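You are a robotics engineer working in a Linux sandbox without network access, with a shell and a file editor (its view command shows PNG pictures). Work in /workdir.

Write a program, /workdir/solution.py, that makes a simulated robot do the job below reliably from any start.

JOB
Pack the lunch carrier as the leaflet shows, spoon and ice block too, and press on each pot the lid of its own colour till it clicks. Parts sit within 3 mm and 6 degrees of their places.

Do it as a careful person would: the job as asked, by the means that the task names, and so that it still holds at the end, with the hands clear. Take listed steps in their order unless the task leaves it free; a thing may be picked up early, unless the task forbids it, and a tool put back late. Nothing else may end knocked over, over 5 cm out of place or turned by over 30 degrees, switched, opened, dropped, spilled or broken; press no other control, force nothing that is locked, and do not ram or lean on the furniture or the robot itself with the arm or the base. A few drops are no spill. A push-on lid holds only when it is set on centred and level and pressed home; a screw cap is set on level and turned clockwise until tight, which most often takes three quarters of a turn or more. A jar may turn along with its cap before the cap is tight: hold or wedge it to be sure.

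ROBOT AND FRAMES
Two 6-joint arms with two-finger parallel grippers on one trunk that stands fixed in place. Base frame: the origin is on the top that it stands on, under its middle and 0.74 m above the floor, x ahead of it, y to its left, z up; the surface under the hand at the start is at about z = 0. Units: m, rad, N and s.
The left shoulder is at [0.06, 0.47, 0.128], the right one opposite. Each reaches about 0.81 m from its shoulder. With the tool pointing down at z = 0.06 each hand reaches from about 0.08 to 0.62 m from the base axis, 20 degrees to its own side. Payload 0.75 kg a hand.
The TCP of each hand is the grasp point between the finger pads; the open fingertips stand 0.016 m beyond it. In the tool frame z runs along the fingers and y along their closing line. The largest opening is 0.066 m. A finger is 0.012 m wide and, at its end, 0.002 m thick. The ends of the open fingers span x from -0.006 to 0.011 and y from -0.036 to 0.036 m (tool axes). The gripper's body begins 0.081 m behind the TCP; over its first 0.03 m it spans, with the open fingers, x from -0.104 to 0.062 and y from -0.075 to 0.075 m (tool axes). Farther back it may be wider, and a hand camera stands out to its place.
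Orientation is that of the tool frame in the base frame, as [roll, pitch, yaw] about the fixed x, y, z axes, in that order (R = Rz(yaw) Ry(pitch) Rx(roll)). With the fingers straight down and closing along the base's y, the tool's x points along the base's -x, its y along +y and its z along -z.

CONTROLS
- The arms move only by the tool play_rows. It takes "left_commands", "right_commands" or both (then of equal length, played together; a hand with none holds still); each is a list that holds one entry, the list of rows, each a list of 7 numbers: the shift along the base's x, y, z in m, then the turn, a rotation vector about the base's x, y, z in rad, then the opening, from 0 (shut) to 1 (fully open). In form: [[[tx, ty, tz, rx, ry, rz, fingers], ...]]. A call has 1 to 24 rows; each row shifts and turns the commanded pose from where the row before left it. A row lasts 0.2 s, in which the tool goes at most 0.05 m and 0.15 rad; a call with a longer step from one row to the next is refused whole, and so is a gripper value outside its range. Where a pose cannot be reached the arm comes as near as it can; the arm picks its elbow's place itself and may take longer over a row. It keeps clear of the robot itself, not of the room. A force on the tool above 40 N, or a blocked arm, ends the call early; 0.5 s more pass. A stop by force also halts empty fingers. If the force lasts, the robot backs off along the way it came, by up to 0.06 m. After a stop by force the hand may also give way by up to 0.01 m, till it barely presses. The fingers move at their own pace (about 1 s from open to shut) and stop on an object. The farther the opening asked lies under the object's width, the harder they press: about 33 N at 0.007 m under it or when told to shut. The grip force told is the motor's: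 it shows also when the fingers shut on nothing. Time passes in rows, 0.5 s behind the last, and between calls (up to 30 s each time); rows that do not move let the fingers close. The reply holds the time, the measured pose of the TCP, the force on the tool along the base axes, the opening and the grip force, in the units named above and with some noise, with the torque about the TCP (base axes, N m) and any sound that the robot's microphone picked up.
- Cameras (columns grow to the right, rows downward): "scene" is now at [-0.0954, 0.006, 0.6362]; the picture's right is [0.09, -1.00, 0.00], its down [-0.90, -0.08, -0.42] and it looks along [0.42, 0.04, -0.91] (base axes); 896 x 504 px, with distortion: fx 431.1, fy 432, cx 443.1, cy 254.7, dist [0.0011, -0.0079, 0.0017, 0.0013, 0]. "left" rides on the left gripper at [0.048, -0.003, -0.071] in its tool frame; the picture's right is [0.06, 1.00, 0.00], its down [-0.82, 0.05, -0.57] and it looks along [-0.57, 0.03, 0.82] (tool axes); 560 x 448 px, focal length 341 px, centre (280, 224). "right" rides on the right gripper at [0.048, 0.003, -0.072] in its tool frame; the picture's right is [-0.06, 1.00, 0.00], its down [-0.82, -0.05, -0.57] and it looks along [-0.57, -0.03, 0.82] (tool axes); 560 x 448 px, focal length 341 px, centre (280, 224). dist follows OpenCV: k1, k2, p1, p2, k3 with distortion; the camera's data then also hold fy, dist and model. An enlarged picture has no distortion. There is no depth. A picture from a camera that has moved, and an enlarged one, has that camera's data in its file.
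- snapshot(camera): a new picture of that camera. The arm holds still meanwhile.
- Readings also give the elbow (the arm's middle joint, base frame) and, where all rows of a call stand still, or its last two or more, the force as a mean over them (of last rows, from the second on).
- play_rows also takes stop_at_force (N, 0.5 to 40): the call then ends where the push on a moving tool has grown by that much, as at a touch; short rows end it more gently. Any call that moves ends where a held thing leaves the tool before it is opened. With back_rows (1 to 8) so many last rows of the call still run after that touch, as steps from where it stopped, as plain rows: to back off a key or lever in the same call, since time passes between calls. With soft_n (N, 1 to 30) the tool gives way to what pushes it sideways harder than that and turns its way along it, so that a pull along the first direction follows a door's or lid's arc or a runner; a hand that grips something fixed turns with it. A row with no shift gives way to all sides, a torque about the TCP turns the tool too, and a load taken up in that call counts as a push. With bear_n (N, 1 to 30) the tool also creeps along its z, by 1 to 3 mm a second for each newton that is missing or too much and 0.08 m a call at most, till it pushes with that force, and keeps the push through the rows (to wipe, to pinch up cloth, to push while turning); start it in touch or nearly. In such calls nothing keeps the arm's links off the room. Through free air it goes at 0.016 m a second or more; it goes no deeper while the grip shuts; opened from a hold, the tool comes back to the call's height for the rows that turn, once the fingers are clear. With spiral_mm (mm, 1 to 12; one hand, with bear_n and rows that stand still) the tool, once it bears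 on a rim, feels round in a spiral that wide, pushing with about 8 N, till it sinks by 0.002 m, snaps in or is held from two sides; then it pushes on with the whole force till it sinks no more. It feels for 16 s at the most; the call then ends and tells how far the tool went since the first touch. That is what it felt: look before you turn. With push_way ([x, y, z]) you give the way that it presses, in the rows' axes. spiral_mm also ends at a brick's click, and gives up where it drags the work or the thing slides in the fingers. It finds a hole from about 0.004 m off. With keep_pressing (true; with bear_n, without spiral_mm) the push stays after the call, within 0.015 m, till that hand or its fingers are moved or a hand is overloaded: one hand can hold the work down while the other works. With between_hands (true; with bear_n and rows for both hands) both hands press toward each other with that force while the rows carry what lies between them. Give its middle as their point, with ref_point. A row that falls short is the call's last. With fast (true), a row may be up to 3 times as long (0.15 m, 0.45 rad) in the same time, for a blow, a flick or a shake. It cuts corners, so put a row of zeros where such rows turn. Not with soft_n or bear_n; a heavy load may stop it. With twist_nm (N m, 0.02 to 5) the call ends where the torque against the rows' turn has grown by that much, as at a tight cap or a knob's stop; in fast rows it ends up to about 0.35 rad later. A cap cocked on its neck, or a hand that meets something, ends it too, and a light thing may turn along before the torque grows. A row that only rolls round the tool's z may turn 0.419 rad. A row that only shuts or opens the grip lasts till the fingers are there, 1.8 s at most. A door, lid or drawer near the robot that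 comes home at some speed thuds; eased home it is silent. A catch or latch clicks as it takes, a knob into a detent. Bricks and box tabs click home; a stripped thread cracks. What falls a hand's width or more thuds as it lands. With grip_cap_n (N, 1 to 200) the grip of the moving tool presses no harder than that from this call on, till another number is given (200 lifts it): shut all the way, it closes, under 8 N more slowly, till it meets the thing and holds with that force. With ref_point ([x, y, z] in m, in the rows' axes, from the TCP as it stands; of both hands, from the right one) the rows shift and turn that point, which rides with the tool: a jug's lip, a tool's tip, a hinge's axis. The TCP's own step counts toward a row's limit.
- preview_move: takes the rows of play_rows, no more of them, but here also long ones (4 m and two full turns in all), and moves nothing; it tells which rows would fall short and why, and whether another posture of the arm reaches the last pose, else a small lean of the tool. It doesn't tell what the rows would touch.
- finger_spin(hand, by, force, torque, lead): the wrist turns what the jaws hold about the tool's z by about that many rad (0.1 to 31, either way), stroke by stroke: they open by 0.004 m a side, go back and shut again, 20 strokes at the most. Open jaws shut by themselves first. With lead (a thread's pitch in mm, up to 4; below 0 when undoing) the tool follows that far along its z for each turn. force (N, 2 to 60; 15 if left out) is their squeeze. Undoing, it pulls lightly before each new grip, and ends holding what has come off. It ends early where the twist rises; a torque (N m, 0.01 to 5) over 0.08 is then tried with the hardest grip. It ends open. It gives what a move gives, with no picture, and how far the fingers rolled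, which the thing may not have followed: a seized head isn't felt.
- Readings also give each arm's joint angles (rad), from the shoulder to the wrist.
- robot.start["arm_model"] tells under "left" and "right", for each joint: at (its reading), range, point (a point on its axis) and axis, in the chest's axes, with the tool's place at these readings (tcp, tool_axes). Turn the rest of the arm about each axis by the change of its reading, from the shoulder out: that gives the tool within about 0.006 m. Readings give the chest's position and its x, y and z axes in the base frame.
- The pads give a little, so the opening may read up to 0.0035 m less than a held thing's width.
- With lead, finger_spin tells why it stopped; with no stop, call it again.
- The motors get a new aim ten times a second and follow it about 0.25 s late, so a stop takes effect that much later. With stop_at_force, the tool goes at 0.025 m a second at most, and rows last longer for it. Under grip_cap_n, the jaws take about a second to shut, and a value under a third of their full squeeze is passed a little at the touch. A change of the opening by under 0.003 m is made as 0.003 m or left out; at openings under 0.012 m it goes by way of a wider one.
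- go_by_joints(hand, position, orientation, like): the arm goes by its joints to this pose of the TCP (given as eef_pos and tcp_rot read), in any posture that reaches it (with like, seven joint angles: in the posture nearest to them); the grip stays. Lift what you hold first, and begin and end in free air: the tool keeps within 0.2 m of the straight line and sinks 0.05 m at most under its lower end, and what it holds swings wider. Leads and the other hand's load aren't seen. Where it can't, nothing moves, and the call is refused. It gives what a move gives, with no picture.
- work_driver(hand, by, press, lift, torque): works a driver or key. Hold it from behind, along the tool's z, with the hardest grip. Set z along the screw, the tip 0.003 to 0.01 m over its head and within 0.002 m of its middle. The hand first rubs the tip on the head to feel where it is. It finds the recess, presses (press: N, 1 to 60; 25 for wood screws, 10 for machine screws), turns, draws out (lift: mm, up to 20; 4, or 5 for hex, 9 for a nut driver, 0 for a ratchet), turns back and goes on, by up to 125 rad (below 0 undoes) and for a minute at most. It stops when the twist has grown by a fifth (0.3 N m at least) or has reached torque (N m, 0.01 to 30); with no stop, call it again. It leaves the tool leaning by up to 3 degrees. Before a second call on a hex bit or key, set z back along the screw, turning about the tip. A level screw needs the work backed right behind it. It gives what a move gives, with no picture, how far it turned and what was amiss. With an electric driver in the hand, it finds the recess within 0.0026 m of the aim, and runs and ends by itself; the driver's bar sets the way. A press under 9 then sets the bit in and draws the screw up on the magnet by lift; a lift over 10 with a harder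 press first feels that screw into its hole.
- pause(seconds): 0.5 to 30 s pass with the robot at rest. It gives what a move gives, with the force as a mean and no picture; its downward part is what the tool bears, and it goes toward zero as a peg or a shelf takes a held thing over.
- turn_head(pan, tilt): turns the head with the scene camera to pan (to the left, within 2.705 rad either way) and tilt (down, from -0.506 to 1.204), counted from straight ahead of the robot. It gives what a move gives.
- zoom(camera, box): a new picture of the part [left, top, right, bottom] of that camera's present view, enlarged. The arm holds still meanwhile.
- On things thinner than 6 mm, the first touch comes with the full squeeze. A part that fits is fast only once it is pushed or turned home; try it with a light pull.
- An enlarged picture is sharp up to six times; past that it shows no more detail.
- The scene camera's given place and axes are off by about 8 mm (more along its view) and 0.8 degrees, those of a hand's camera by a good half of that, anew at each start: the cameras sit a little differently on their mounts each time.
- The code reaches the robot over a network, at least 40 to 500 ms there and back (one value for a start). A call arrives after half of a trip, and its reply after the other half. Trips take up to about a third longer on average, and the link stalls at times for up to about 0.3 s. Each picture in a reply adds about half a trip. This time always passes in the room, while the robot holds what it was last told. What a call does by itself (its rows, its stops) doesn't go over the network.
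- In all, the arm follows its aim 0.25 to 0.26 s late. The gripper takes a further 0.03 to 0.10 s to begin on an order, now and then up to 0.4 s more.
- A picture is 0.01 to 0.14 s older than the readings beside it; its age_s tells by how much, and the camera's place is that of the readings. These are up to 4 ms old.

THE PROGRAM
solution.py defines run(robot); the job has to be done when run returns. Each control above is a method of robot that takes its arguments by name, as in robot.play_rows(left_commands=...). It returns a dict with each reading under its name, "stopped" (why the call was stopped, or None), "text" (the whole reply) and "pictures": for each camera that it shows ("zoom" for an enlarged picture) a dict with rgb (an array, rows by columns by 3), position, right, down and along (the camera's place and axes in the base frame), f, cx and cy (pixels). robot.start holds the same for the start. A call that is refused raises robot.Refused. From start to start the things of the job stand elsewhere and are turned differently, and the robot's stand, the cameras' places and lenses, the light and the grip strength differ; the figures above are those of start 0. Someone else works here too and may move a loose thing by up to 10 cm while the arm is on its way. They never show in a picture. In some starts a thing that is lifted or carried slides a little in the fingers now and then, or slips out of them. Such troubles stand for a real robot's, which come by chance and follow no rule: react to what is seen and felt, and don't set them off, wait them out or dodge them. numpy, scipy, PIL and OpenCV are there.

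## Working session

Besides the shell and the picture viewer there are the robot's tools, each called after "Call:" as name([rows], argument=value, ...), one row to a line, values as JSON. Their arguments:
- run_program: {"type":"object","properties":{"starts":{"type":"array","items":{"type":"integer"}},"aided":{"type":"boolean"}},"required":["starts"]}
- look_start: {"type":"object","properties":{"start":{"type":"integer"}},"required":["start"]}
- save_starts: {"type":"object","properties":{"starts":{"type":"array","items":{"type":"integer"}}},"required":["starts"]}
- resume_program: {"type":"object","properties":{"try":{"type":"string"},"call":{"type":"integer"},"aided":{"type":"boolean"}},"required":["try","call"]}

Start 0 reads:
clock: 0.0
left_eef_pos: [0.2828, 0.0561, 0.2617]
left_tcp_rot: [3.128, -0.007, 3.136]
left_contact_force: [0.2, 0.5, -0.2]
left_ft_torque: [-0.01, -0.02, -0.03]
left_width: 0.066
left_finger_force: 0.0
left_joint angles: [1.077, 0.464, 0.0, 0.796, 0.0, 1.897, 1.072]
left_elbow: [0.1487, 0.3048, 0.37]
right_eef_pos: [0.3069, -0.2841, 0.2883]
right_tcp_rot: [-3.133, -0.01, -3.14]
right_contact_force: [0.2, 0.6, 0.5]
right_ft_torque: [-0.01, 0.02, 0.03]
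right_width: 0.066
right_finger_force: 0.0
right_joint angles: [0.646, -0.14, 0.0, 1.527, 0.0, 1.768, 0.642]
right_elbow: [0.0728, -0.4598, 0.4331]
chest position: [0.0001, -0.0, 0.1278]
chest axes: [[1.0, -0.0002, 0.0], [0.0002, 1.0, 0.0], [0.0, 0.0, 1.0]]
head pan, tilt: [0.091, 1.138]
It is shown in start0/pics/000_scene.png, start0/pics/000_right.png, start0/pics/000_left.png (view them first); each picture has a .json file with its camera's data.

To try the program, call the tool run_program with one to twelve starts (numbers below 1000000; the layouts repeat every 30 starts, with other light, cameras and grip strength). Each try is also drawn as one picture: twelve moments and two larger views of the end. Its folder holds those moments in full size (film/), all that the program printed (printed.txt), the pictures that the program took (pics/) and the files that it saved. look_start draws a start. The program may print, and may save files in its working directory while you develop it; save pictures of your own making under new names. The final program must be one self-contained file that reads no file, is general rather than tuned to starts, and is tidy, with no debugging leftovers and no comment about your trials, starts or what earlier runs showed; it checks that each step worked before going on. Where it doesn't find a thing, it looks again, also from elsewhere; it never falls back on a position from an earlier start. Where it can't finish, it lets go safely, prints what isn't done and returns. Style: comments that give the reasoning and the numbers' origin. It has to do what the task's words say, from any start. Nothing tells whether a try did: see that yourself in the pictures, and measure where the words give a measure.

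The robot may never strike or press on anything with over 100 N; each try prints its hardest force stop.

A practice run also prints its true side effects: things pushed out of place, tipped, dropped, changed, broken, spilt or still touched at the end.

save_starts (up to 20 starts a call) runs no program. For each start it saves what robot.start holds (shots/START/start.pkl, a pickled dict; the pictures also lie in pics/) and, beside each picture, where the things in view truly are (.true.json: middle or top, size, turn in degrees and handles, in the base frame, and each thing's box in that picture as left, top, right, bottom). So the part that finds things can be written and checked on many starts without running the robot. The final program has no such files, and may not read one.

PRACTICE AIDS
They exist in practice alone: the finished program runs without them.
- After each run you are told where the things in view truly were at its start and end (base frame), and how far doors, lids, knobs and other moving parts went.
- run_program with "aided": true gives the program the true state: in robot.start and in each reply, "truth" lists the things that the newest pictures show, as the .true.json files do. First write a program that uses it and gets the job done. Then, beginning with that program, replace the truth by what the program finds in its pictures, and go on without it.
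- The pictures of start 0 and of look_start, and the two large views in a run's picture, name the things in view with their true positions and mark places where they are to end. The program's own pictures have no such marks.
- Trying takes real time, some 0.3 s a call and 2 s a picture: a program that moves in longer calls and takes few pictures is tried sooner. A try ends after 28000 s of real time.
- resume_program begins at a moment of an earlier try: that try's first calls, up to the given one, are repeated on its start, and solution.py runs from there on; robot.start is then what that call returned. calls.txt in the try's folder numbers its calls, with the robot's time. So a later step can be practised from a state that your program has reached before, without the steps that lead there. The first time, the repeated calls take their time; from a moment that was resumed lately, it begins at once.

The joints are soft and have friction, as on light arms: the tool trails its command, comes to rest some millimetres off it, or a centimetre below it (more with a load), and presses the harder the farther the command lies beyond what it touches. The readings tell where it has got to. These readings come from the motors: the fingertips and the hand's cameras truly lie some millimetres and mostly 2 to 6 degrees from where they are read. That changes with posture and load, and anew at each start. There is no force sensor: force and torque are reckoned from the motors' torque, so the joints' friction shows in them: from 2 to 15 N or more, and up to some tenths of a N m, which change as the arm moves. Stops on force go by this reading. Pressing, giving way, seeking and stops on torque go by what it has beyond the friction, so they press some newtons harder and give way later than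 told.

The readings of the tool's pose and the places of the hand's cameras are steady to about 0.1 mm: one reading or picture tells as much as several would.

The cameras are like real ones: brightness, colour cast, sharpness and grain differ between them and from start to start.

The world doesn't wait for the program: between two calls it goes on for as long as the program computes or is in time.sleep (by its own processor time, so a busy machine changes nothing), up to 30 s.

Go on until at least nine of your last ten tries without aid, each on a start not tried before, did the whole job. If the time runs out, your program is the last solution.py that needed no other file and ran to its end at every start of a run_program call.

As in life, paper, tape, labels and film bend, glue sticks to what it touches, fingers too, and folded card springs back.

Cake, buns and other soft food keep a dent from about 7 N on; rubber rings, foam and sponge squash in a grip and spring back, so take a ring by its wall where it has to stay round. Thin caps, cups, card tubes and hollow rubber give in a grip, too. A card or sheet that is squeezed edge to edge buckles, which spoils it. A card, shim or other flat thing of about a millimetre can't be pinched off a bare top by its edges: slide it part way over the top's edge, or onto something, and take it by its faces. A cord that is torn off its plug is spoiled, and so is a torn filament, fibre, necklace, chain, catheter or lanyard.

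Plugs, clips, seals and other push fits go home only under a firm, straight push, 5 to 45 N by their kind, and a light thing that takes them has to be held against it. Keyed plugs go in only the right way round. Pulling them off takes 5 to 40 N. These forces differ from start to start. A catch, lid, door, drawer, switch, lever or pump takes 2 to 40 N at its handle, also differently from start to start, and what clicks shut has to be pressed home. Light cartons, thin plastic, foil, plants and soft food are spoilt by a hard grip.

```bash
cd /workdir; ls -laR . | head -50; cat start0/pics/*.json; nproc; free -g; python3 -c "import cv2, scipy, numpy; print(cv2.__version__, scipy.__version__, numpy.__version__)"; python3 --version; pip list 2>/dev/null
```

```text
.:
total 16
drwxr-xr-x  4 agent agent 4096 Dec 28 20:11 .
drwxr-xr-x 22 root  root  4096 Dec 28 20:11 ..
drwxr-xr-x  2 agent agent 4096 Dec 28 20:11 pics
drwxr-xr-x  3 agent agent 4096 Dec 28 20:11 start0

./pics:
total 8
drwxr-xr-x 2 agent agent 4096 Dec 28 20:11 .
drwxr-xr-x 4 agent agent 4096 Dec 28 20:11 ..

./start0:
total 12
drwxr-xr-x 3 agent agent 4096 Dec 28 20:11 .
drwxr-xr-x 4 agent agent 4096 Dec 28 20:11 ..
drwxr-xr-x 2 agent agent 4096 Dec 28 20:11 pics

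./start0/pics:
total 1260
drwxr-xr-x 2 agent agent   4096 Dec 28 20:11 .
drwxr-xr-x 3 agent agent   4096 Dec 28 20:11 ..
-rw-r--r-- 1 agent agent    196 Jan  1  1970 000_left.json
-rw-r--r-- 1 agent agent 352133 Jan  1  1970 000_left.png
-rw-r--r-- 1 agent agent    199 Jan  1  1970 000_right.json
-rw-r--r-- 1 agent agent 358747 Jan  1  1970 000_right.png
-rw-r--r-- 1 agent agent    274 Jan  1  1970 000_scene.json
-rw-r--r-- 1 agent agent 556246 Jan  1  1970 000_scene.png
{"position": [0.2366, 0.0526, 0.3319], "right": [-0.0558, 0.9983, 0.0139], "down": [0.8204, 0.038, 0.5705], "along": [0.569, 0.0433, -0.8213], "f": 341.2, "cx": 280.0, "cy": 224.0, "age_s": 0.044}{"position": [0.2602, -0.2817, 0.36], "right": [0.0569, 0.9984, -0.0099], "down": [0.8223, -0.0412, 0.5676], "along": [0.5662, -0.0404, -0.8232], "f": 341.2, "cx": 280.0, "cy": 224.0, "age_s": 0.033}{"position": [-0.0954, 0.006, 0.6362], "right": [0.091, -0.9958, 0.0], "down": [-0.9041, -0.0827, -0.4193], "along": [0.4175, 0.0382, -0.9079], "f": 431.1, "cx": 443.1, "cy": 254.7, "fy": 432.0, "dist": [0.0011, -0.0079, 0.0017, 0.0013, 0], "model": "radial", "age_s": 0.05}2
               total        used        free      shared  buff/cache   available
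Mem:               3           0           3           0           0           3
Swap:              0           0           0
4.12.0 1.16.1 2.3.5
Python 3.13.15
```

View /workdir/start0/pics/000_scene.png

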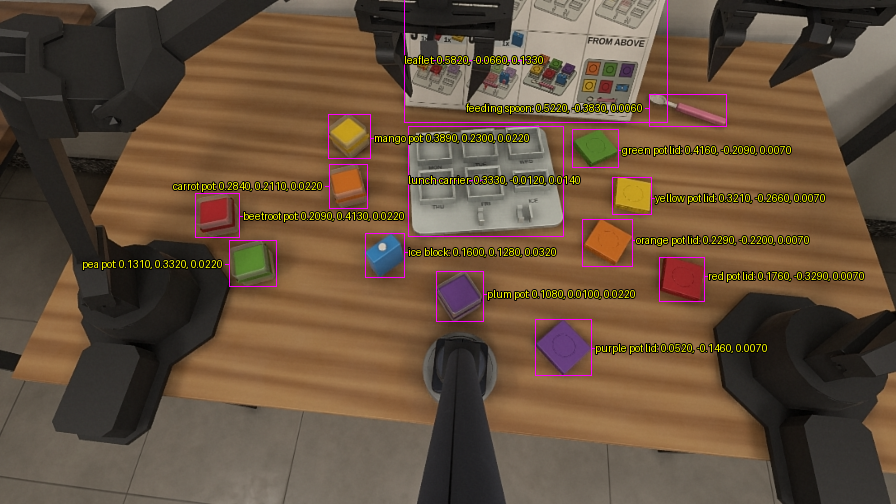

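View /workdir/start0/pics/000_right.png

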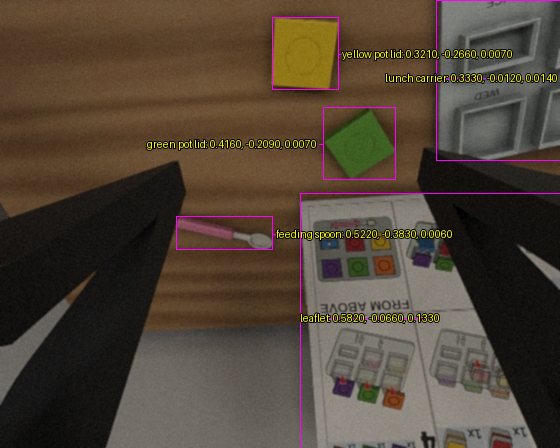

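View /workdir/start0/pics/000_left.png

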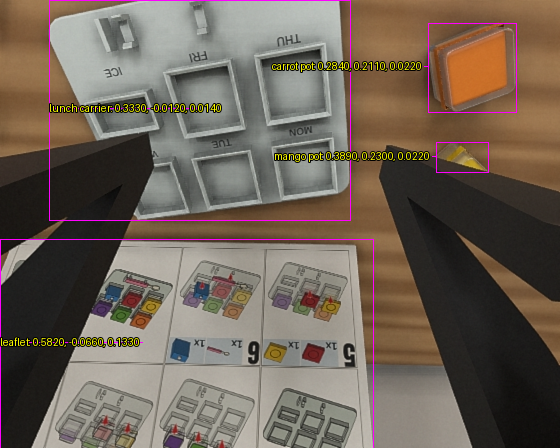

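Call:
save_starts(starts=[0,1,2,3,4,5,6,7,8,9,10,11,12,13,14,15,16,17,18,19])

```text
shots/0: start.pkl, pics/000_scene.true.json, pics/000_right.true.json, pics/000_left.true.json
shots/1: start.pkl, pics/000_scene.true.json, pics/000_right.true.json, pics/000_left.true.json
shots/2: start.pkl, pics/000_scene.true.json, pics/000_right.true.json, pics/000_left.true.json
shots/3: start.pkl, pics/000_scene.true.json, pics/000_right.true.json, pics/000_left.true.json
shots/4: start.pkl, pics/000_scene.true.json, pics/000_right.true.json, pics/000_left.true.json
shots/5: start.pkl, pics/000_scene.true.json, pics/000_right.true.json, pics/000_left.true.json
shots/6: start.pkl, pics/000_scene.true.json, pics/000_right.true.json, pics/000_left.true.json
shots/7: start.pkl, pics/000_scene.true.json, pics/000_right.true.json, pics/000_left.true.json
shots/8: start.pkl, pics/000_scene.true.json, pics/000_right.true.json, pics/000_left.true.json
shots/9: start.pkl, pics/000_scene.true.json, pics/000_right.true.json, pics/000_left.true.json
shots/10: start.pkl, pics/000_scene.true.json, pics/000_right.true.json, pics/000_left.true.json
shots/11: start.pkl, pics/000_scene.true.json, pics/000_right.true.json, pics/000_left.true.json
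shots/12: start.pkl, pics/000_scene.true.json, pics/000_right.true.json, pics/000_left.true.json
shots/13: start.pkl, pics/000_scene.true.json, pics/000_right.true.json, pics/000_left.true.json
shots/14: start.pkl, pics/000_scene.true.json, pics/000_right.true.json, pics/000_left.true.json
shots/15: start.pkl, pics/000_scene.true.json, pics/000_right.true.json, pics/000_left.true.json
shots/16: start.pkl, pics/000_scene.true.json, pics/000_right.true.json, pics/000_left.true.json
shots/17: start.pkl, pics/000_scene.true.json, pics/000_right.true.json, pics/000_left.true.json
shots/18: start.pkl, pics/000_scene.true.json, pics/000_right.true.json, pics/000_left.true.json
shots/19: start.pkl, pics/000_scene.true.json, pics/000_right.true.json, pics/000_left.true.json
```

Call:
look_start(start=1)

```text
clock: 0.0
left_eef_pos: [0.288, 0.0137, 0.2091]
left_tcp_rot: [3.126, -0.007, 3.137]
left_contact_force: [1.0, -0.2, 0.8]
left_ft_torque: [0.01, -0.02, 0.02]
left_width: 0.066
left_finger_force: 0.1
left_joint angles: [1.107, 0.614, 0.0, 0.723, 0.0, 1.824, 1.101]
left_elbow: [0.159, 0.2719, 0.339]
right_eef_pos: [0.3483, -0.3124, 0.2483]
right_tcp_rot: [-3.135, -0.012, -3.138]
right_contact_force: [0.5, -0.5, 0.2]
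right_ft_torque: [-0.03, 0.01, 0.0]
right_width: 0.066
right_finger_force: 0.1
right_joint angles: [0.501, -0.091, 0.0, 1.609, 0.0, 1.637, 0.497]
right_elbow: [0.0879, -0.4553, 0.432]
chest position: [-0.0001, -0.0001, 0.1279]
chest axes: [[1.0, -0.0002, 0.0], [0.0002, 1.0, 0.0], [0.0, 0.0, 1.0]]
head pan, tilt: [-0.134, 1.086]
pictures: runs/002_start1/pics/000_scene.png, runs/002_start1/pics/000_right.png, runs/002_start1/pics/000_left.png
```

Call:
save_starts(starts=[20,21,22,23,24,25,26,27,28,29,30,31,32,33,34,35,36,37,38,39])

```text
shots/20: start.pkl, pics/000_scene.true.json, pics/000_right.true.json, pics/000_left.true.json
shots/21: start.pkl, pics/000_scene.true.json, pics/000_right.true.json, pics/000_left.true.json
shots/22: start.pkl, pics/000_scene.true.json, pics/000_right.true.json, pics/000_left.true.json
shots/23: start.pkl, pics/000_scene.true.json, pics/000_right.true.json, pics/000_left.true.json
shots/24: start.pkl, pics/000_scene.true.json, pics/000_right.true.json, pics/000_left.true.json
shots/25: start.pkl, pics/000_scene.true.json, pics/000_right.true.json, pics/000_left.true.json
shots/26: start.pkl, pics/000_scene.true.json, pics/000_right.true.json, pics/000_left.true.json
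shots/27: start.pkl, pics/000_scene.true.json, pics/000_right.true.json, pics/000_left.true.json
shots/28: start.pkl, pics/000_scene.true.json, pics/000_right.true.json, pics/000_left.true.json
shots/29: start.pkl, pics/000_scene.true.json, pics/000_right.true.json, pics/000_left.true.json
shots/30: start.pkl, pics/000_scene.true.json, pics/000_right.true.json, pics/000_left.true.json
shots/31: start.pkl, pics/000_scene.true.json, pics/000_right.true.json, pics/000_left.true.json
shots/32: start.pkl, pics/000_scene.true.json, pics/000_right.true.json, pics/000_left.true.json
shots/33: start.pkl, pics/000_scene.true.json, pics/000_right.true.json, pics/000_left.true.json
shots/34: start.pkl, pics/000_scene.true.json, pics/000_right.true.json, pics/000_left.true.json
shots/35: start.pkl, pics/000_scene.true.json, pics/000_right.true.json, pics/000_left.true.json
shots/36: start.pkl, pics/000_scene.true.json, pics/000_right.true.json, pics/000_left.true.json
shots/37: start.pkl, pics/000_scene.true.json, pics/000_right.true.json, pics/000_left.true.json
shots/38: start.pkl, pics/000_scene.true.json, pics/000_right.true.json, pics/000_left.true.json
shots/39: start.pkl, pics/000_scene.true.json, pics/000_right.true.json, pics/000_left.true.json
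```

```bash
cd /workdir; cat shots/0/pics/000_scene.true.json; echo; python3 -c "
import pickle
d=pickle.load(open('shots/0/start.pkl','rb'))
for k,v in d.items():
    if k=='pictures':
        for c,p in v.items(): print(c,{a:(b if a!='rgb' else b.shape) for a,b in p.items()})
    else: print(k,repr(v))
"
```

```text
{"time_s": 0.0, "things": [{"name": "lunch carrier", "centre": [0.333, -0.012, 0.014], "size": [0.25, 0.204, 0.027], "yaw": -80.0, "tilt": 0, "foot_top_z": [0.0, 0.027], "box": [408, 126, 563, 236]}, {"name": "carrot pot", "centre": [0.284, 0.211, 0.022], "size": [0.05, 0.05, 0.044], "yaw": -68.0, "tilt": 0, "foot_top_z": [0.0, 0.044], "box": [329, 164, 367, 208]}, {"name": "pea pot", "centre": [0.131, 0.332, 0.022], "size": [0.05, 0.05, 0.044], "yaw": 23.0, "tilt": 0, "foot_top_z": [0.0, 0.044], "box": [229, 240, 276, 286]}, {"name": "plum pot", "centre": [0.108, 0.01, 0.022], "size": [0.05, 0.05, 0.044], "yaw": 127.0, "tilt": 0, "foot_top_z": [0.0, 0.044], "box": [436, 271, 483, 321]}, {"name": "mango pot", "centre": [0.389, 0.23, 0.022], "size": [0.05, 0.05, 0.044], "yaw": -128.0, "tilt": 0, "foot_top_z": [0.0, 0.044], "box": [328, 114, 370, 158]}, {"name": "beetroot pot", "centre": [0.209, 0.413, 0.022], "size": [0.05, 0.05, 0.044], "yaw": -162.0, "tilt": 0, "foot_top_z": [0.0, 0.044], "box": [195, 193, 239, 237]}, {"name": "ice block", "centre": [0.16, 0.128, 0.032], "size": [0.05, 0.024, 0.064], "yaw": -45.0, "tilt": 0, "foot_top_z": [0.0, 0.064], "box": [365, 233, 404, 277]}, {"name": "feeding spoon", "centre": [0.522, -0.383, 0.006], "size": [0.142, 0.024, 0.012], "yaw": -111.0, "tilt": 0, "foot_top_z": [0.0, 0.012], "box": [649, 94, 726, 126]}, {"name": "orange pot lid", "centre": [0.229, -0.22, 0.007], "size": [0.056, 0.056, 0.013], "yaw": 150.0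, "tilt": 0, "foot_top_z": [0.0, 0.013], "box": [582, 219, 632, 266]}, {"name": "green pot lid", "centre": [0.416, -0.209, 0.007], "size": [0.056, 0.056, 0.013], "yaw": 123.0, "tilt": 0, "foot_top_z": [0.0, 0.013], "box": [572, 129, 618, 167]}, {"name": "purple pot lid", "centre": [0.052, -0.146, 0.007], "size": [0.056, 0.056, 0.013], "yaw": -45.0, "tilt": 0, "foot_top_z": [0.0, 0.013], "box": [535, 319, 591, 375]}, {"name": "yellow pot lid", "centre": [0.321, -0.266, 0.007], "size": [0.056, 0.056, 0.013], "yaw": 82.0, "tilt": 0, "foot_top_z": [0.0, 0.013], "box": [612, 177, 651, 214]}, {"name": "red pot lid", "centre": [0.176, -0.329, 0.007], "size": [0.056, 0.056, 0.013], "yaw": 77.0, "tilt": 0, "foot_top_z": [0.0, 0.013], "box": [659, 257, 704, 301]}, {"name": "leaflet", "centre": [0.582, -0.066, 0.133], "size": [0.42, 0.193, 0.265], "yaw": -90.0, "tilt": 0, "foot_top_z": [0.0, 0.265], "box": [404, -6, 667, 122]}]}
stopped None
text 'clock: 0.0\nleft_eef_pos: [0.2828, 0.0561, 0.2617]\nleft_tcp_rot: [3.128, -0.007, 3.136]\nleft_contact_force: [0.2, 0.5, -0.2]\nleft_ft_torque: [-0.01, -0.02, -0.03]\nleft_width: 0.066\nleft_finger_force: 0.0\nleft_joint angles: [1.077, 0.464, 0.0, 0.796, 0.0, 1.897, 1.072]\nleft_elbow: [0.1487, 0.3048, 0.37]\nright_eef_pos: [0.3069, -0.2841, 0.2883]\nright_tcp_rot: [-3.133, -0.01, -3.14]\nright_contact_force: [0.2, 0.6, 0.5]\nright_ft_torque: [-0.01, 0.02, 0.03]\nright_width: 0.066\nright_finger_force: 0.0\nright_joint angles: [0.646, -0.14, 0.0, 1.527, 0.0, 1.768, 0.642]\nright_elbow: [0.0728, -0.4598, 0.4331]\nchest position: [0.0001, -0.0, 0.1278]\nchest axes: [[1.0, -0.0002, 0.0], [0.0002, 1.0, 0.0], [0.0, 0.0, 1.0]]\nhead pan, tilt: [0.091, 1.138]'
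clock 0.0
left_eef_pos [0.2828, 0.0561, 0.2617]
left_tcp_rot [3.128, -0.007, 3.136]
left_contact_force [0.2, 0.5, -0.2]
left_ft_torque [-0.01, -0.02, -0.03]
left_width 0.066
left_finger_force 0.0
left_joint angles [1.077, 0.464, 0.0, 0.796, 0.0, 1.897, 1.072]
left_elbow [0.1487, 0.3048, 0.37]
right_eef_pos [0.3069, -0.2841, 0.2883]
right_tcp_rot [-3.133, -0.01, -3.14]
right_contact_force [0.2, 0.6, 0.5]
right_ft_torque [-0.01, 0.02, 0.03]
right_width 0.066
right_finger_force 0.0
right_joint angles [0.646, -0.14, 0.0, 1.527, 0.0, 1.768, 0.642]
right_elbow [0.0728, -0.4598, 0.4331]
chest position [0.0001, -0.0, 0.1278]
chest axes [[1.0, -0.0002, 0.0], [0.0002, 1.0, 0.0], [0.0, 0.0, 1.0]]
head pan, tilt [0.091, 1.138]
scene {'position': array([-0.0954,  0.006 ,  0.6362]), 'right': array([ 0.091 , -0.9958,  0.    ]), 'down': array([-0.9041, -0.0827, -0.4193]), 'along': array([ 0.4175,  0.0382, -0.9079]), 'f': 431.1, 'cx': 443.1, 'cy': 254.7, 'fy': 432.0, 'dist': array([ 0.0011, -0.0079,  0.0017,  0.0013,  0.    ]), 'model': 'radial', 'age_s': 0.05, 'rgb': (504, 896, 3)}
right {'position': array([ 0.2602, -0.2817,  0.36  ]), 'right': array([ 0.0569,  0.9984, -0.0099]), 'down': array([ 0.8223, -0.0412,  0.5676]), 'along': array([ 0.5662, -0.0404, -0.8232]), 'f': 341.2, 'cx': 280.0, 'cy': 224.0, 'age_s': 0.033, 'rgb': (448, 560, 3)}
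left {'position': array([0.2366, 0.0526, 0.3319]), 'right': array([-0.0558,  0.9983,  0.0139]), 'down': array([0.8204, 0.038 , 0.5705]), 'along': array([ 0.569 ,  0.0433, -0.8213]), 'f': 341.2, 'cx': 280.0, 'cy': 224.0, 'age_s': 0.044, 'rgb': (448, 560, 3)}
arm_model {'left': {'at': [1.07687, 0.46373, 0.0, 0.79639, 0.00052, 1.89735, 1.07146], 'range': [[-3.05433, 3.05433], [-1.81514, 1.22173], [0.0, 0.0], [0.03491, 3.10669], [-3.05433, 3.05433], [-1.8326, 2.19911], [-3.05433, 3.05433]], 'point': [[0.06, 0.47, -0.048], [0.06, 0.47, 0.0], [0.06, 0.47, 0.0], [0.1489, 0.305, 0.2417], [0.2392, 0.1373, 0.3028], [0.2843, 0.0534, 0.3334], [0.2835, 0.0549, 0.2287]], 'axis': [[0.0, 0.0, -1.0], [0.8805, 0.4741, 0.0], [0.0, 0.0, 0.0], [0.8805, 0.4741, 0.0], [-0.4514, 0.8383, -0.3056], [0.8805, 0.474, -0.0005], [0.008, -0.0138, 0.9999]], 'slides': [False, False, False, False, False, False, False], 'tcp': [0.2828, 0.0562, 0.1337], 'tool_axes': [[-1.0, 0.0047, 0.0073], [0.0048, 0.9999, 0.0138], [-0.0072, 0.0138, -0.9999]]}, 'right': {'at': [0.64525, -0.14032, 0.0, 1.52786, -0.00052, 1.76854, 0.64228], 'range': [[-3.05433, 3.05433], [-1.81514, 1.22173], [0.0, 0.0], [0.03491, 3.10669], [-3.05433, 3.05433], [-1.8326, 2.19911], [-3.05433, 3.05433]], 'point': [[0.06, -0.47, -0.048], [0.06, -0.47, 0.0], [0.06, -0.47, 0.0], [0.0736, -0.4598, 0.3054], [0.2307, -0.3415, 0.3419], [0.3092, -0.2824, 0.3601], [0.3081, -0.2833, 0.2554]], 'axis': [[0.0, 0.0, 1.0], [-0.6015, 0.7989, 0.0], [0.0, 0.0, 0.0], [-0.6015, 0.7989, 0.0], [0.7855, 0.5914, 0.1823], [-0.6014, 0.799, -0.0004], [-0.0113, -0.009, -0.9999]], 'slides': [False, False, False, False, False, False, False], 'tcp': [0.3071, -0.2842, 0.1604], 'tool_axes': [[-0.9999, -0.0021, 0.0105], [-0.0022, 1.0, -0.009], [-0.0105, -0.009, -0.9999]]}}
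```

View /workdir/runs/002_start1/pics/000_scene.png

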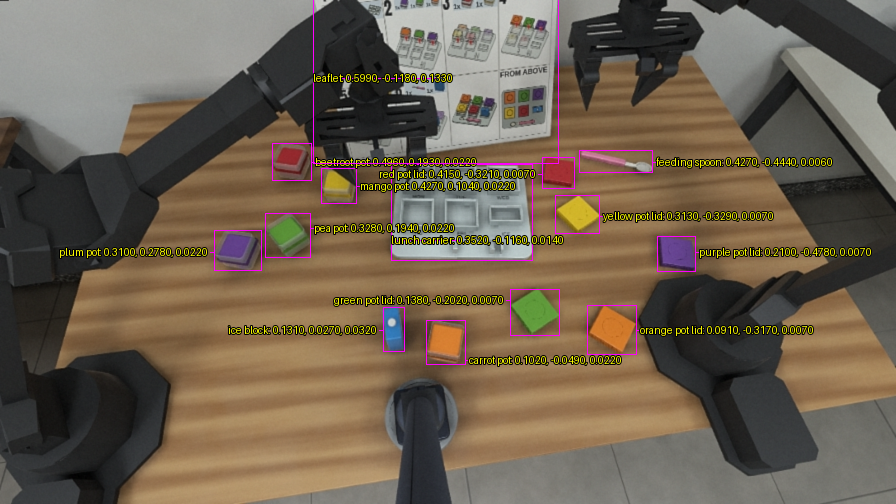

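```bash
cd /workdir; mkdir -p dev; cat > dev/sheet.py <<'E'
import pickle, cv2, numpy as np, json
for part in range(5):
    ims=[]
    for s in range(part*6,part*6+6):
        d=pickle.load(open(f'shots/{s}/start.pkl','rb'))
        im=cv2.cvtColor(d['pictures']['scene']['rgb'],cv2.COLOR_RGB2BGR).copy()
        cv2.putText(im,str(s),(10,490),0,1,(0,255,255),2)
        ims.append(im)
    sh=np.vstack([np.hstack(ims[i:i+2]) for i in (0,2,4)])
    cv2.imwrite(f'dev/sheet{part}.png',sh)
for s in range(40):
    T={}
    for c in ('scene','left','right'):
        for t in json.load(open(f'shots/{s}/pics/000_{c}.true.json'))['things']:
            T[t['name']]=t
    print(s,len(T),' | '.join(f"{n[:9]} {t['centre'][0]:.2f},{t['centre'][1]:.2f},{t['yaw']:.0f}" for n,t in sorted(T.items())))
E
python3 dev/sheet.py
```

```text
0 14 beetroot  0.21,0.41,-162 | carrot po 0.28,0.21,-68 | feeding s 0.52,-0.38,-111 | green pot 0.42,-0.21,123 | ice block 0.16,0.13,-45 | leaflet 0.58,-0.07,-90 | lunch car 0.33,-0.01,-80 | mango pot 0.39,0.23,-128 | orange po 0.23,-0.22,150 | pea pot 0.13,0.33,23 | plum pot 0.11,0.01,127 | purple po 0.05,-0.15,-45 | red pot l 0.18,-0.33,77 | yellow po 0.32,-0.27,82
1 14 beetroot  0.50,0.19,73 | carrot po 0.10,-0.05,-108 | feeding s 0.43,-0.44,65 | green pot 0.14,-0.20,-156 | ice block 0.13,0.03,-179 | leaflet 0.60,-0.12,-87 | lunch car 0.35,-0.12,-99 | mango pot 0.43,0.10,-102 | orange po 0.09,-0.32,-43 | pea pot 0.33,0.19,123 | plum pot 0.31,0.28,163 | purple po 0.21,-0.48,-108 | red pot l 0.41,-0.32,-109 | yellow po 0.31,-0.33,27
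2 14 beetroot  0.32,0.26,53 | carrot po 0.30,0.35,-116 | feeding s 0.26,-0.30,36 | green pot 0.12,0.13,-102 | ice block 0.23,0.44,-145 | leaflet 0.55,0.08,-91 | lunch car 0.30,0.05,-99 | mango pot 0.39,0.47,32 | orange po 0.25,-0.15,-14 | pea pot 0.11,0.04,-16 | plum pot 0.12,0.27,113 | purple po 0.42,-0.23,-52 | red pot l 0.11,-0.12,-61 | yellow po 0.07,-0.30,-111
3 14 beetroot  0.11,-0.15,138 | carrot po 0.31,0.13,-113 | feeding s 0.39,-0.55,22 | green pot 0.06,-0.28,-17 | ice block 0.17,0.28,33 | leaflet 0.52,-0.10,-90 | lunch car 0.31,-0.10,-90 | mango pot 0.40,0.28,120 | orange po 0.33,-0.32,100 | pea pot 0.31,0.23,-146 | plum pot 0.10,0.09,-121 | purple po 0.17,-0.30,-95 | red pot l 0.48,-0.39,-67 | yellow po 0.23,-0.52,105
4 14 beetroot  0.44,0.07,-148 | carrot po 0.31,0.26,28 | feeding s 0.54,-0.30,10 | green pot 0.21,-0.17,109 | ice block 0.39,0.24,140 | leaflet 0.60,0.03,-92 | lunch car 0.24,0.02,-95 | mango pot 0.07,0.24,104 | orange po 0.31,-0.19,57 | pea pot 0.45,0.35,-15 | plum pot 0.04,0.10,167 | purple po 0.25,-0.29,48 | red pot l 0.38,-0.28,-49 | yellow po 0.04,-0.19,-76
5 14 beetroot  0.18,0.37,148 | carrot po 0.09,0.29,-121 | feeding s 0.42,-0.40,-126 | green pot 0.39,-0.25,42 | ice block 0.45,0.16,-123 | leaflet 0.60,-0.05,-91 | lunch car 0.31,0.00,-90 | mango pot 0.41,0.30,39 | orange po 0.27,-0.19,100 | pea pot 0.37,0.42,115 | plum pot 0.31,0.18,161 | purple po 0.31,-0.34,180 | red pot l 0.05,-0.33,-76 | yellow po 0.14,-0.16,-73
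6 14 beetroot  0.54,0.29,-15 | carrot po 0.22,0.24,-51 | feeding s 0.44,-0.33,118 | green pot 0.13,-0.20,5 | ice block 0.20,0.41,85 | leaflet 0.61,0.01,-89 | lunch car 0.35,0.03,78 | mango pot 0.13,-0.01,-50 | orange po 0.31,-0.18,54 | pea pot 0.06,0.12,31 | plum pot 0.38,0.30,-81 | purple po 0.32,-0.29,-88 | red pot l 0.15,-0.10,-136 | yellow po 0.25,-0.38,-153
7 14 beetroot  0.56,0.29,-169 | carrot po 0.08,0.28,-82 | feeding s 0.30,-0.45,-51 | green pot 0.11,-0.17,57 | ice block 0.16,0.05,92 | leaflet 0.58,-0.03,-89 | lunch car 0.34,-0.01,103 | mango pot 0.29,0.33,3 | orange po 0.52,-0.35,65 | pea pot 0.21,0.36,-158 | plum pot 0.37,0.32,176 | purple po 0.14,-0.27,47 | red pot l 0.09,-0.02,-89 | yellow po 0.25,-0.29,178
8 14 beetroot  0.45,0.26,-2 | carrot po 0.28,0.34,61 | feeding s 0.50,-0.42,86 | green pot 0.23,-0.24,79 | ice block 0.60,0.32,51 | leaflet 0.59,-0.06,-82 | lunch car 0.33,0.02,-89 | mango pot 0.35,0.24,121 | orange po 0.37,-0.28,-107 | pea pot 0.04,0.29,3 | plum pot 0.15,-0.07,86 | purple po 0.35,-0.39,-125 | red pot l 0.35,-0.16,8 | yellow po 0.21,-0.40,44
9 14 beetroot  0.07,0.27,-170 | carrot po 0.20,0.20,87 | feeding s 0.34,-0.44,11 | green pot 0.07,-0.09,52 | ice block 0.27,0.14,131 | leaflet 0.50,-0.04,-93 | lunch car 0.26,-0.04,-94 | mango pot 0.47,0.31,171 | orange po 0.23,-0.23,-126 | pea pot 0.36,0.32,-43 | plum pot 0.06,0.11,130 | purple po 0.33,-0.28,-158 | red pot l 0.51,-0.32,98 | yellow po 0.18,-0.32,-10
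10 14 beetroot  0.41,0.13,-44 | carrot po 0.05,0.14,145 | feeding s 0.35,-0.46,-74 | green pot 0.19,-0.46,180 | ice block 0.22,0.26,-90 | leaflet 0.60,-0.02,-85 | lunch car 0.23,-0.14,-107 | mango pot 0.13,0.28,17 | orange po 0.18,-0.36,-123 | pea pot 0.40,0.30,-163 | plum pot 0.29,0.14,-31 | purple po 0.54,-0.33,18 | red pot l 0.45,-0.32,-28 | yellow po 0.28,-0.35,-176
11 14 beetroot  0.52,0.35,87 | carrot po 0.39,0.20,159 | feeding s 0.37,-0.43,98 | green pot 0.19,-0.06,18 | ice block 0.21,0.20,-66 | leaflet 0.60,-0.00,-93 | lunch car 0.35,-0.00,-93 | mango pot 0.26,0.42,105 | orange po 0.29,-0.20,-73 | pea pot 0.15,0.34,-50 | plum pot 0.25,0.27,83 | purple po 0.32,-0.30,9 | red pot l 0.42,-0.27,-152 | yellow po 0.18,-0.26,-77
12 14 beetroot  0.42,0.41,-151 | carrot po 0.06,0.27,-126 | feeding s 0.21,-0.34,-7 | green pot 0.13,-0.19,-96 | ice block 0.34,0.35,-6 | leaflet 0.59,0.21,-85 | lunch car 0.32,0.06,90 | mango pot 0.29,0.53,-178 | orange po 0.29,-0.19,176 | pea pot 0.12,0.17,133 | plum pot 0.24,0.30,4 | purple po 0.55,-0.10,-173 | red pot l 0.37,-0.20,-4 | yellow po 0.10,-0.03,-12
13 14 beetroot  0.37,0.24,21 | carrot po 0.08,0.30,130 | feeding s 0.47,-0.33,23 | green pot 0.11,-0.29,-151 | ice block 0.40,0.04,-20 | leaflet 0.55,-0.05,-93 | lunch car 0.25,-0.07,-90 | mango pot 0.18,0.27,90 | orange po 0.34,-0.24,-27 | pea pot 0.30,0.38,-90 | plum pot 0.15,0.11,120 | purple po 0.10,-0.05,105 | red pot l 0.25,-0.35,5 | yellow po 0.29,-0.45,25
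14 14 beetroot  0.35,0.28,175 | carrot po 0.24,0.27,35 | feeding s 0.43,-0.39,-87 | green pot 0.18,-0.36,-78 | ice block 0.15,0.32,-110 | leaflet 0.57,0.01,-88 | lunch car 0.31,0.00,-90 | mango pot 0.12,-0.01,176 | orange po 0.39,-0.23,39 | pea pot 0.33,0.18,45 | plum pot 0.42,0.35,-17 | purple po 0.32,-0.35,-56 | red pot l 0.55,-0.35,-50 | yellow po 0.30,-0.22,90
15 14 beetroot  0.38,0.42,-51 | carrot po 0.41,0.27,140 | feeding s 0.47,-0.29,11 | green pot 0.18,-0.16,-100 | ice block 0.33,0.50,178 | leaflet 0.61,0.17,-91 | lunch car 0.21,0.07,-92 | mango pot 0.20,0.38,26 | orange po 0.41,-0.17,89 | pea pot 0.26,0.26,16 | plum pot 0.37,0.15,-46 | purple po 0.46,-0.09,88 | red pot l 0.41,0.02,165 | yellow po 0.19,-0.31,72
16 14 beetroot  0.17,0.37,-122 | carrot po 0.23,0.22,-26 | feeding s 0.43,-0.34,-41 | green pot 0.22,-0.24,101 | ice block 0.27,0.32,96 | leaflet 0.60,0.01,-87 | lunch car 0.33,0.03,-93 | mango pot 0.38,0.26,-14 | orange po 0.33,-0.15,-85 | pea pot 0.41,0.43,-31 | plum pot 0.13,0.16,127 | purple po 0.31,-0.24,154 | red pot l 0.43,-0.18,-146 | yellow po 0.11,-0.12,-106
17 14 beetroot  0.45,0.12,-93 | carrot po 0.26,0.17,-148 | feeding s 0.39,-0.39,-111 | green pot 0.21,-0.30,88 | ice block 0.21,0.28,119 | leaflet 0.60,0.02,-89 | lunch car 0.21,-0.03,-167 | mango pot 0.45,0.27,170 | orange po 0.35,-0.21,-101 | pea pot 0.32,0.37,-119 | plum pot 0.32,0.25,156 | purple po 0.43,-0.08,79 | red pot l 0.54,-0.31,172 | yellow po 0.44,-0.18,53
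18 14 beetroot  0.45,0.40,-110 | carrot po 0.42,0.28,169 | feeding s 0.36,-0.30,-101 | green pot 0.21,-0.29,-11 | ice block 0.26,0.27,-24 | leaflet 0.61,0.03,-89 | lunch car 0.28,0.05,-92 | mango pot 0.22,0.41,145 | orange po 0.31,-0.14,-73 | pea pot 0.07,0.16,98 | plum pot 0.34,0.25,61 | purple po 0.50,-0.32,-76 | red pot l 0.46,-0.14,1 | yellow po 0.20,-0.17,31
19 14 beetroot  0.26,0.27,128 | carrot po -0.02,0.24,-105 | feeding s 0.40,-0.24,-151 | green pot 0.37,-0.36,90 | ice block 0.12,0.28,71 | leaflet 0.55,0.04,-90 | lunch car 0.23,0.07,-11 | mango pot 0.36,0.39,13 | orange po 0.12,-0.13,79 | pea pot 0.28,0.48,-2 | plum pot 0.04,0.33,4 | purple po 0.23,-0.12,168 | red pot l 0.17,-0.23,30 | yellow po 0.26,-0.32,76
20 14 beetroot  0.42,0.12,133 | carrot po 0.12,0.27,80 | feeding s 0.38,-0.48,-131 | green pot 0.18,-0.22,-97 | ice block 0.57,0.18,74 | leaflet 0.61,-0.12,-92 | lunch car 0.34,-0.06,-4 | mango pot 0.25,0.11,124 | orange po 0.15,-0.35,142 | pea pot 0.24,0.21,-143 | plum pot 0.14,0.03,-18 | purple po 0.32,-0.33,-151 | red pot l 0.14,-0.11,-85 | yellow po 0.44,-0.23,1
21 14 beetroot  0.48,0.24,-171 | carrot po 0.24,0.19,-5 | feeding s 0.55,-0.37,93 | green pot 0.12,-0.15,-132 | ice block 0.35,0.15,-61 | leaflet 0.59,-0.05,-90 | lunch car 0.36,-0.04,-91 | mango pot 0.36,0.23,-104 | orange po 0.44,-0.25,121 | pea pot 0.14,0.10,-114 | plum pot 0.21,0.29,34 | purple po 0.42,-0.36,-79 | red pot l 0.30,-0.30,112 | yellow po 0.06,-0.25,137
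22 14 beetroot  0.36,0.39,82 | carrot po 0.17,0.17,-77 | feeding s 0.35,-0.36,-43 | green pot 0.27,-0.25,-18 | ice block 0.09,0.25,150 | leaflet 0.60,-0.02,-89 | lunch car 0.31,0.00,-90 | mango pot 0.05,0.17,-84 | orange po 0.14,0.01,-108 | pea pot 0.26,0.22,-88 | plum pot 0.46,-0.05,-87 | purple po 0.10,-0.11,152 | red pot l 0.15,-0.23,7 | yellow po 0.17,-0.33,175
23 14 beetroot  0.43,0.07,-102 | carrot po 0.09,0.24,39 | feeding s 0.47,-0.51,170 | green pot 0.14,-0.06,37 | ice block 0.30,0.19,49 | leaflet 0.60,-0.08,-93 | lunch car 0.33,-0.11,-90 | mango pot 0.27,0.10,-137 | orange po 0.24,-0.35,-180 | pea pot 0.22,0.27,-133 | plum pot 0.10,-0.17,157 | purple po 0.08,-0.28,-178 | red pot l 0.33,-0.39,28 | yellow po 0.21,-0.47,136
24 14 beetroot  0.32,0.17,-147 | carrot po 0.21,0.33,-109 | feeding s 0.45,-0.35,64 | green pot 0.10,-0.10,60 | ice block 0.18,0.14,111 | leaflet 0.59,0.02,-94 | lunch car 0.35,-0.00,-91 | mango pot 0.42,0.34,-147 | orange po 0.34,-0.41,114 | pea pot 0.30,0.29,-52 | plum pot 0.41,0.22,-77 | purple po 0.29,-0.28,-111 | red pot l 0.42,-0.21,-75 | yellow po 0.14,-0.33,-44
25 14 beetroot  0.41,0.29,4 | carrot po 0.46,0.38,112 | feeding s 0.41,-0.30,-25 | green pot 0.15,-0.01,139 | ice block 0.29,0.31,147 | leaflet 0.57,0.05,-89 | lunch car 0.34,0.06,85 | mango pot 0.16,0.14,143 | orange po 0.29,-0.32,-168 | pea pot 0.18,0.36,48 | plum pot 0.05,0.15,28 | purple po 0.12,-0.33,-13 | red pot l 0.40,-0.17,79 | yellow po 0.23,-0.23,3
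26 14 beetroot  0.12,0.33,-110 | carrot po 0.27,0.40,156 | feeding s 0.40,-0.43,174 | green pot 0.55,-0.25,-2 | ice block 0.46,0.40,-157 | leaflet 0.59,0.12,-97 | lunch car 0.24,0.05,167 | mango pot 0.31,0.24,151 | orange po 0.38,-0.35,-175 | pea pot 0.41,0.25,84 | plum pot 0.23,0.31,122 | purple po 0.31,-0.26,20 | red pot l 0.36,-0.14,69 | yellow po 0.20,-0.31,-59
27 14 beetroot  0.08,0.24,43 | carrot po 0.08,0.12,-106 | feeding s 0.54,-0.26,-170 | green pot 0.16,0.07,101 | ice block 0.47,0.13,-108 | leaflet 0.61,0.05,-91 | lunch car 0.31,0.10,-90 | mango pot 0.47,0.32,-1 | orange po 0.19,-0.09,-171 | pea pot 0.57,0.35,124 | plum pot 0.29,0.33,-56 | purple po 0.45,-0.16,98 | red pot l 0.32,-0.14,-72 | yellow po 0.29,-0.22,-175
28 14 beetroot  0.41,0.16,-94 | carrot po 0.37,0.47,-115 | feeding s 0.43,-0.35,5 | green pot 0.40,-0.24,55 | ice block 0.34,0.17,138 | leaflet 0.58,-0.02,-91 | lunch car 0.20,0.02,5 | mango pot 0.30,0.26,36 | orange po 0.08,-0.19,22 | pea pot 0.09,0.22,-35 | plum pot 0.21,0.23,-53 | purple po 0.19,-0.14,94 | red pot l 0.24,-0.38,93 | yellow po 0.26,-0.23,-31
29 14 beetroot  0.18,0.33,-9 | carrot po 0.33,0.44,-49 | feeding s 0.50,-0.28,-66 | green pot 0.13,0.02,153 | ice block 0.37,0.54,147 | leaflet 0.61,0.07,-90 | lunch car 0.31,0.14,-100 | mango pot 0.08,0.22,31 | orange po 0.29,-0.23,121 | pea pot 0.23,0.46,-16 | plum pot 0.03,0.31,152 | purple po 0.13,-0.15,80 | red pot l 0.28,-0.13,-56 | yellow po 0.09,-0.25,-154
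30 14 beetroot  0.21,0.41,-162 | carrot po 0.28,0.21,-68 | feeding s 0.52,-0.38,-111 | green pot 0.42,-0.21,123 | ice block 0.16,0.13,-45 | leaflet 0.58,-0.07,-90 | lunch car 0.33,-0.01,-80 | mango pot 0.39,0.23,-128 | orange po 0.23,-0.22,150 | pea pot 0.13,0.33,23 | plum pot 0.11,0.01,127 | purple po 0.05,-0.15,-45 | red pot l 0.18,-0.33,77 | yellow po 0.32,-0.27,82
31 14 beetroot  0.50,0.19,73 | carrot po 0.10,-0.05,-108 | feeding s 0.43,-0.44,65 | green pot 0.14,-0.20,-156 | ice block 0.13,0.03,-179 | leaflet 0.60,-0.12,-87 | lunch car 0.35,-0.12,-99 | mango pot 0.43,0.10,-102 | orange po 0.09,-0.32,-43 | pea pot 0.33,0.19,123 | plum pot 0.31,0.28,163 | purple po 0.21,-0.48,-108 | red pot l 0.41,-0.32,-109 | yellow po 0.31,-0.33,27
32 13 beetroot  0.32,0.26,53 | carrot po 0.30,0.35,-116 | feeding s 0.26,-0.30,36 | green pot 0.12,0.13,-102 | ice block 0.23,0.44,-145 | lunch car 0.30,0.05,-99 | mango pot 0.39,0.47,32 | orange po 0.25,-0.15,-14 | pea pot 0.11,0.04,-16 | plum pot 0.12,0.27,113 | purple po 0.42,-0.23,-52 | red pot l 0.11,-0.12,-61 | yellow po 0.07,-0.30,-111
33 14 beetroot  0.11,-0.15,138 | carrot po 0.31,0.13,-113 | feeding s 0.39,-0.55,22 | green pot 0.06,-0.28,-17 | ice block 0.17,0.28,33 | leaflet 0.52,-0.10,-90 | lunch car 0.31,-0.10,-90 | mango pot 0.40,0.28,120 | orange po 0.33,-0.33,100 | pea pot 0.31,0.23,-146 | plum pot 0.10,0.09,-121 | purple po 0.17,-0.30,-95 | red pot l 0.48,-0.39,-67 | yellow po 0.23,-0.52,105
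34 14 beetroot  0.44,0.07,-148 | carrot po 0.31,0.26,28 | feeding s 0.54,-0.30,10 | green pot 0.21,-0.17,109 | ice block 0.39,0.24,140 | leaflet 0.60,0.03,-92 | lunch car 0.24,0.02,-95 | mango pot 0.07,0.24,104 | orange po 0.31,-0.19,57 | pea pot 0.45,0.35,-15 | plum pot 0.04,0.10,167 | purple po 0.25,-0.29,48 | red pot l 0.38,-0.28,-49 | yellow po 0.04,-0.19,-76
35 14 beetroot  0.18,0.37,148 | carrot po 0.09,0.29,-121 | feeding s 0.42,-0.40,-126 | green pot 0.39,-0.25,42 | ice block 0.45,0.16,-123 | leaflet 0.60,-0.05,-91 | lunch car 0.31,0.00,-90 | mango pot 0.41,0.30,39 | orange po 0.27,-0.19,100 | pea pot 0.37,0.42,115 | plum pot 0.31,0.18,161 | purple po 0.31,-0.34,180 | red pot l 0.05,-0.33,-76 | yellow po 0.14,-0.16,-73
36 14 beetroot  0.54,0.29,-15 | carrot po 0.22,0.24,-51 | feeding s 0.44,-0.33,118 | green pot 0.13,-0.20,5 | ice block 0.20,0.41,85 | leaflet 0.61,0.01,-89 | lunch car 0.35,0.03,78 | mango pot 0.13,-0.01,-50 | orange po 0.31,-0.18,54 | pea pot 0.06,0.12,31 | plum pot 0.38,0.30,-81 | purple po 0.32,-0.29,-88 | red pot l 0.15,-0.10,-136 | yellow po 0.25,-0.38,-153
37 14 beetroot  0.56,0.29,-169 | carrot po 0.08,0.28,-82 | feeding s 0.30,-0.45,-51 | green pot 0.11,-0.17,58 | ice block 0.16,0.05,92 | leaflet 0.58,-0.03,-89 | lunch car 0.34,-0.01,103 | mango pot 0.29,0.33,3 | orange po 0.52,-0.35,65 | pea pot 0.21,0.36,-158 | plum pot 0.37,0.32,176 | purple po 0.14,-0.27,47 | red pot l 0.09,-0.02,-89 | yellow po 0.25,-0.29,178
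38 14 beetroot  0.45,0.26,-2 | carrot po 0.28,0.34,61 | feeding s 0.50,-0.42,86 | green pot 0.23,-0.24,79 | ice block 0.60,0.32,51 | leaflet 0.59,-0.06,-82 | lunch car 0.33,0.02,-89 | mango pot 0.35,0.24,121 | orange po 0.37,-0.28,-107 | pea pot 0.04,0.29,3 | plum pot 0.15,-0.07,86 | purple po 0.35,-0.39,-125 | red pot l 0.35,-0.16,8 | yellow po 0.21,-0.40,44
39 14 beetroot  0.07,0.27,-170 | carrot po 0.20,0.20,87 | feeding s 0.34,-0.44,11 | green pot 0.07,-0.09,52 | ice block 0.27,0.14,131 | leaflet 0.50,-0.04,-93 | lunch car 0.26,-0.04,-94 | mango pot 0.47,0.31,171 | orange po 0.23,-0.23,-126 | pea pot 0.36,0.32,-43 | plum pot 0.06,0.11,130 | purple po 0.33,-0.28,-158 | red pot l 0.51,-0.32,98 | yellow po 0.18,-0.32,-10
```

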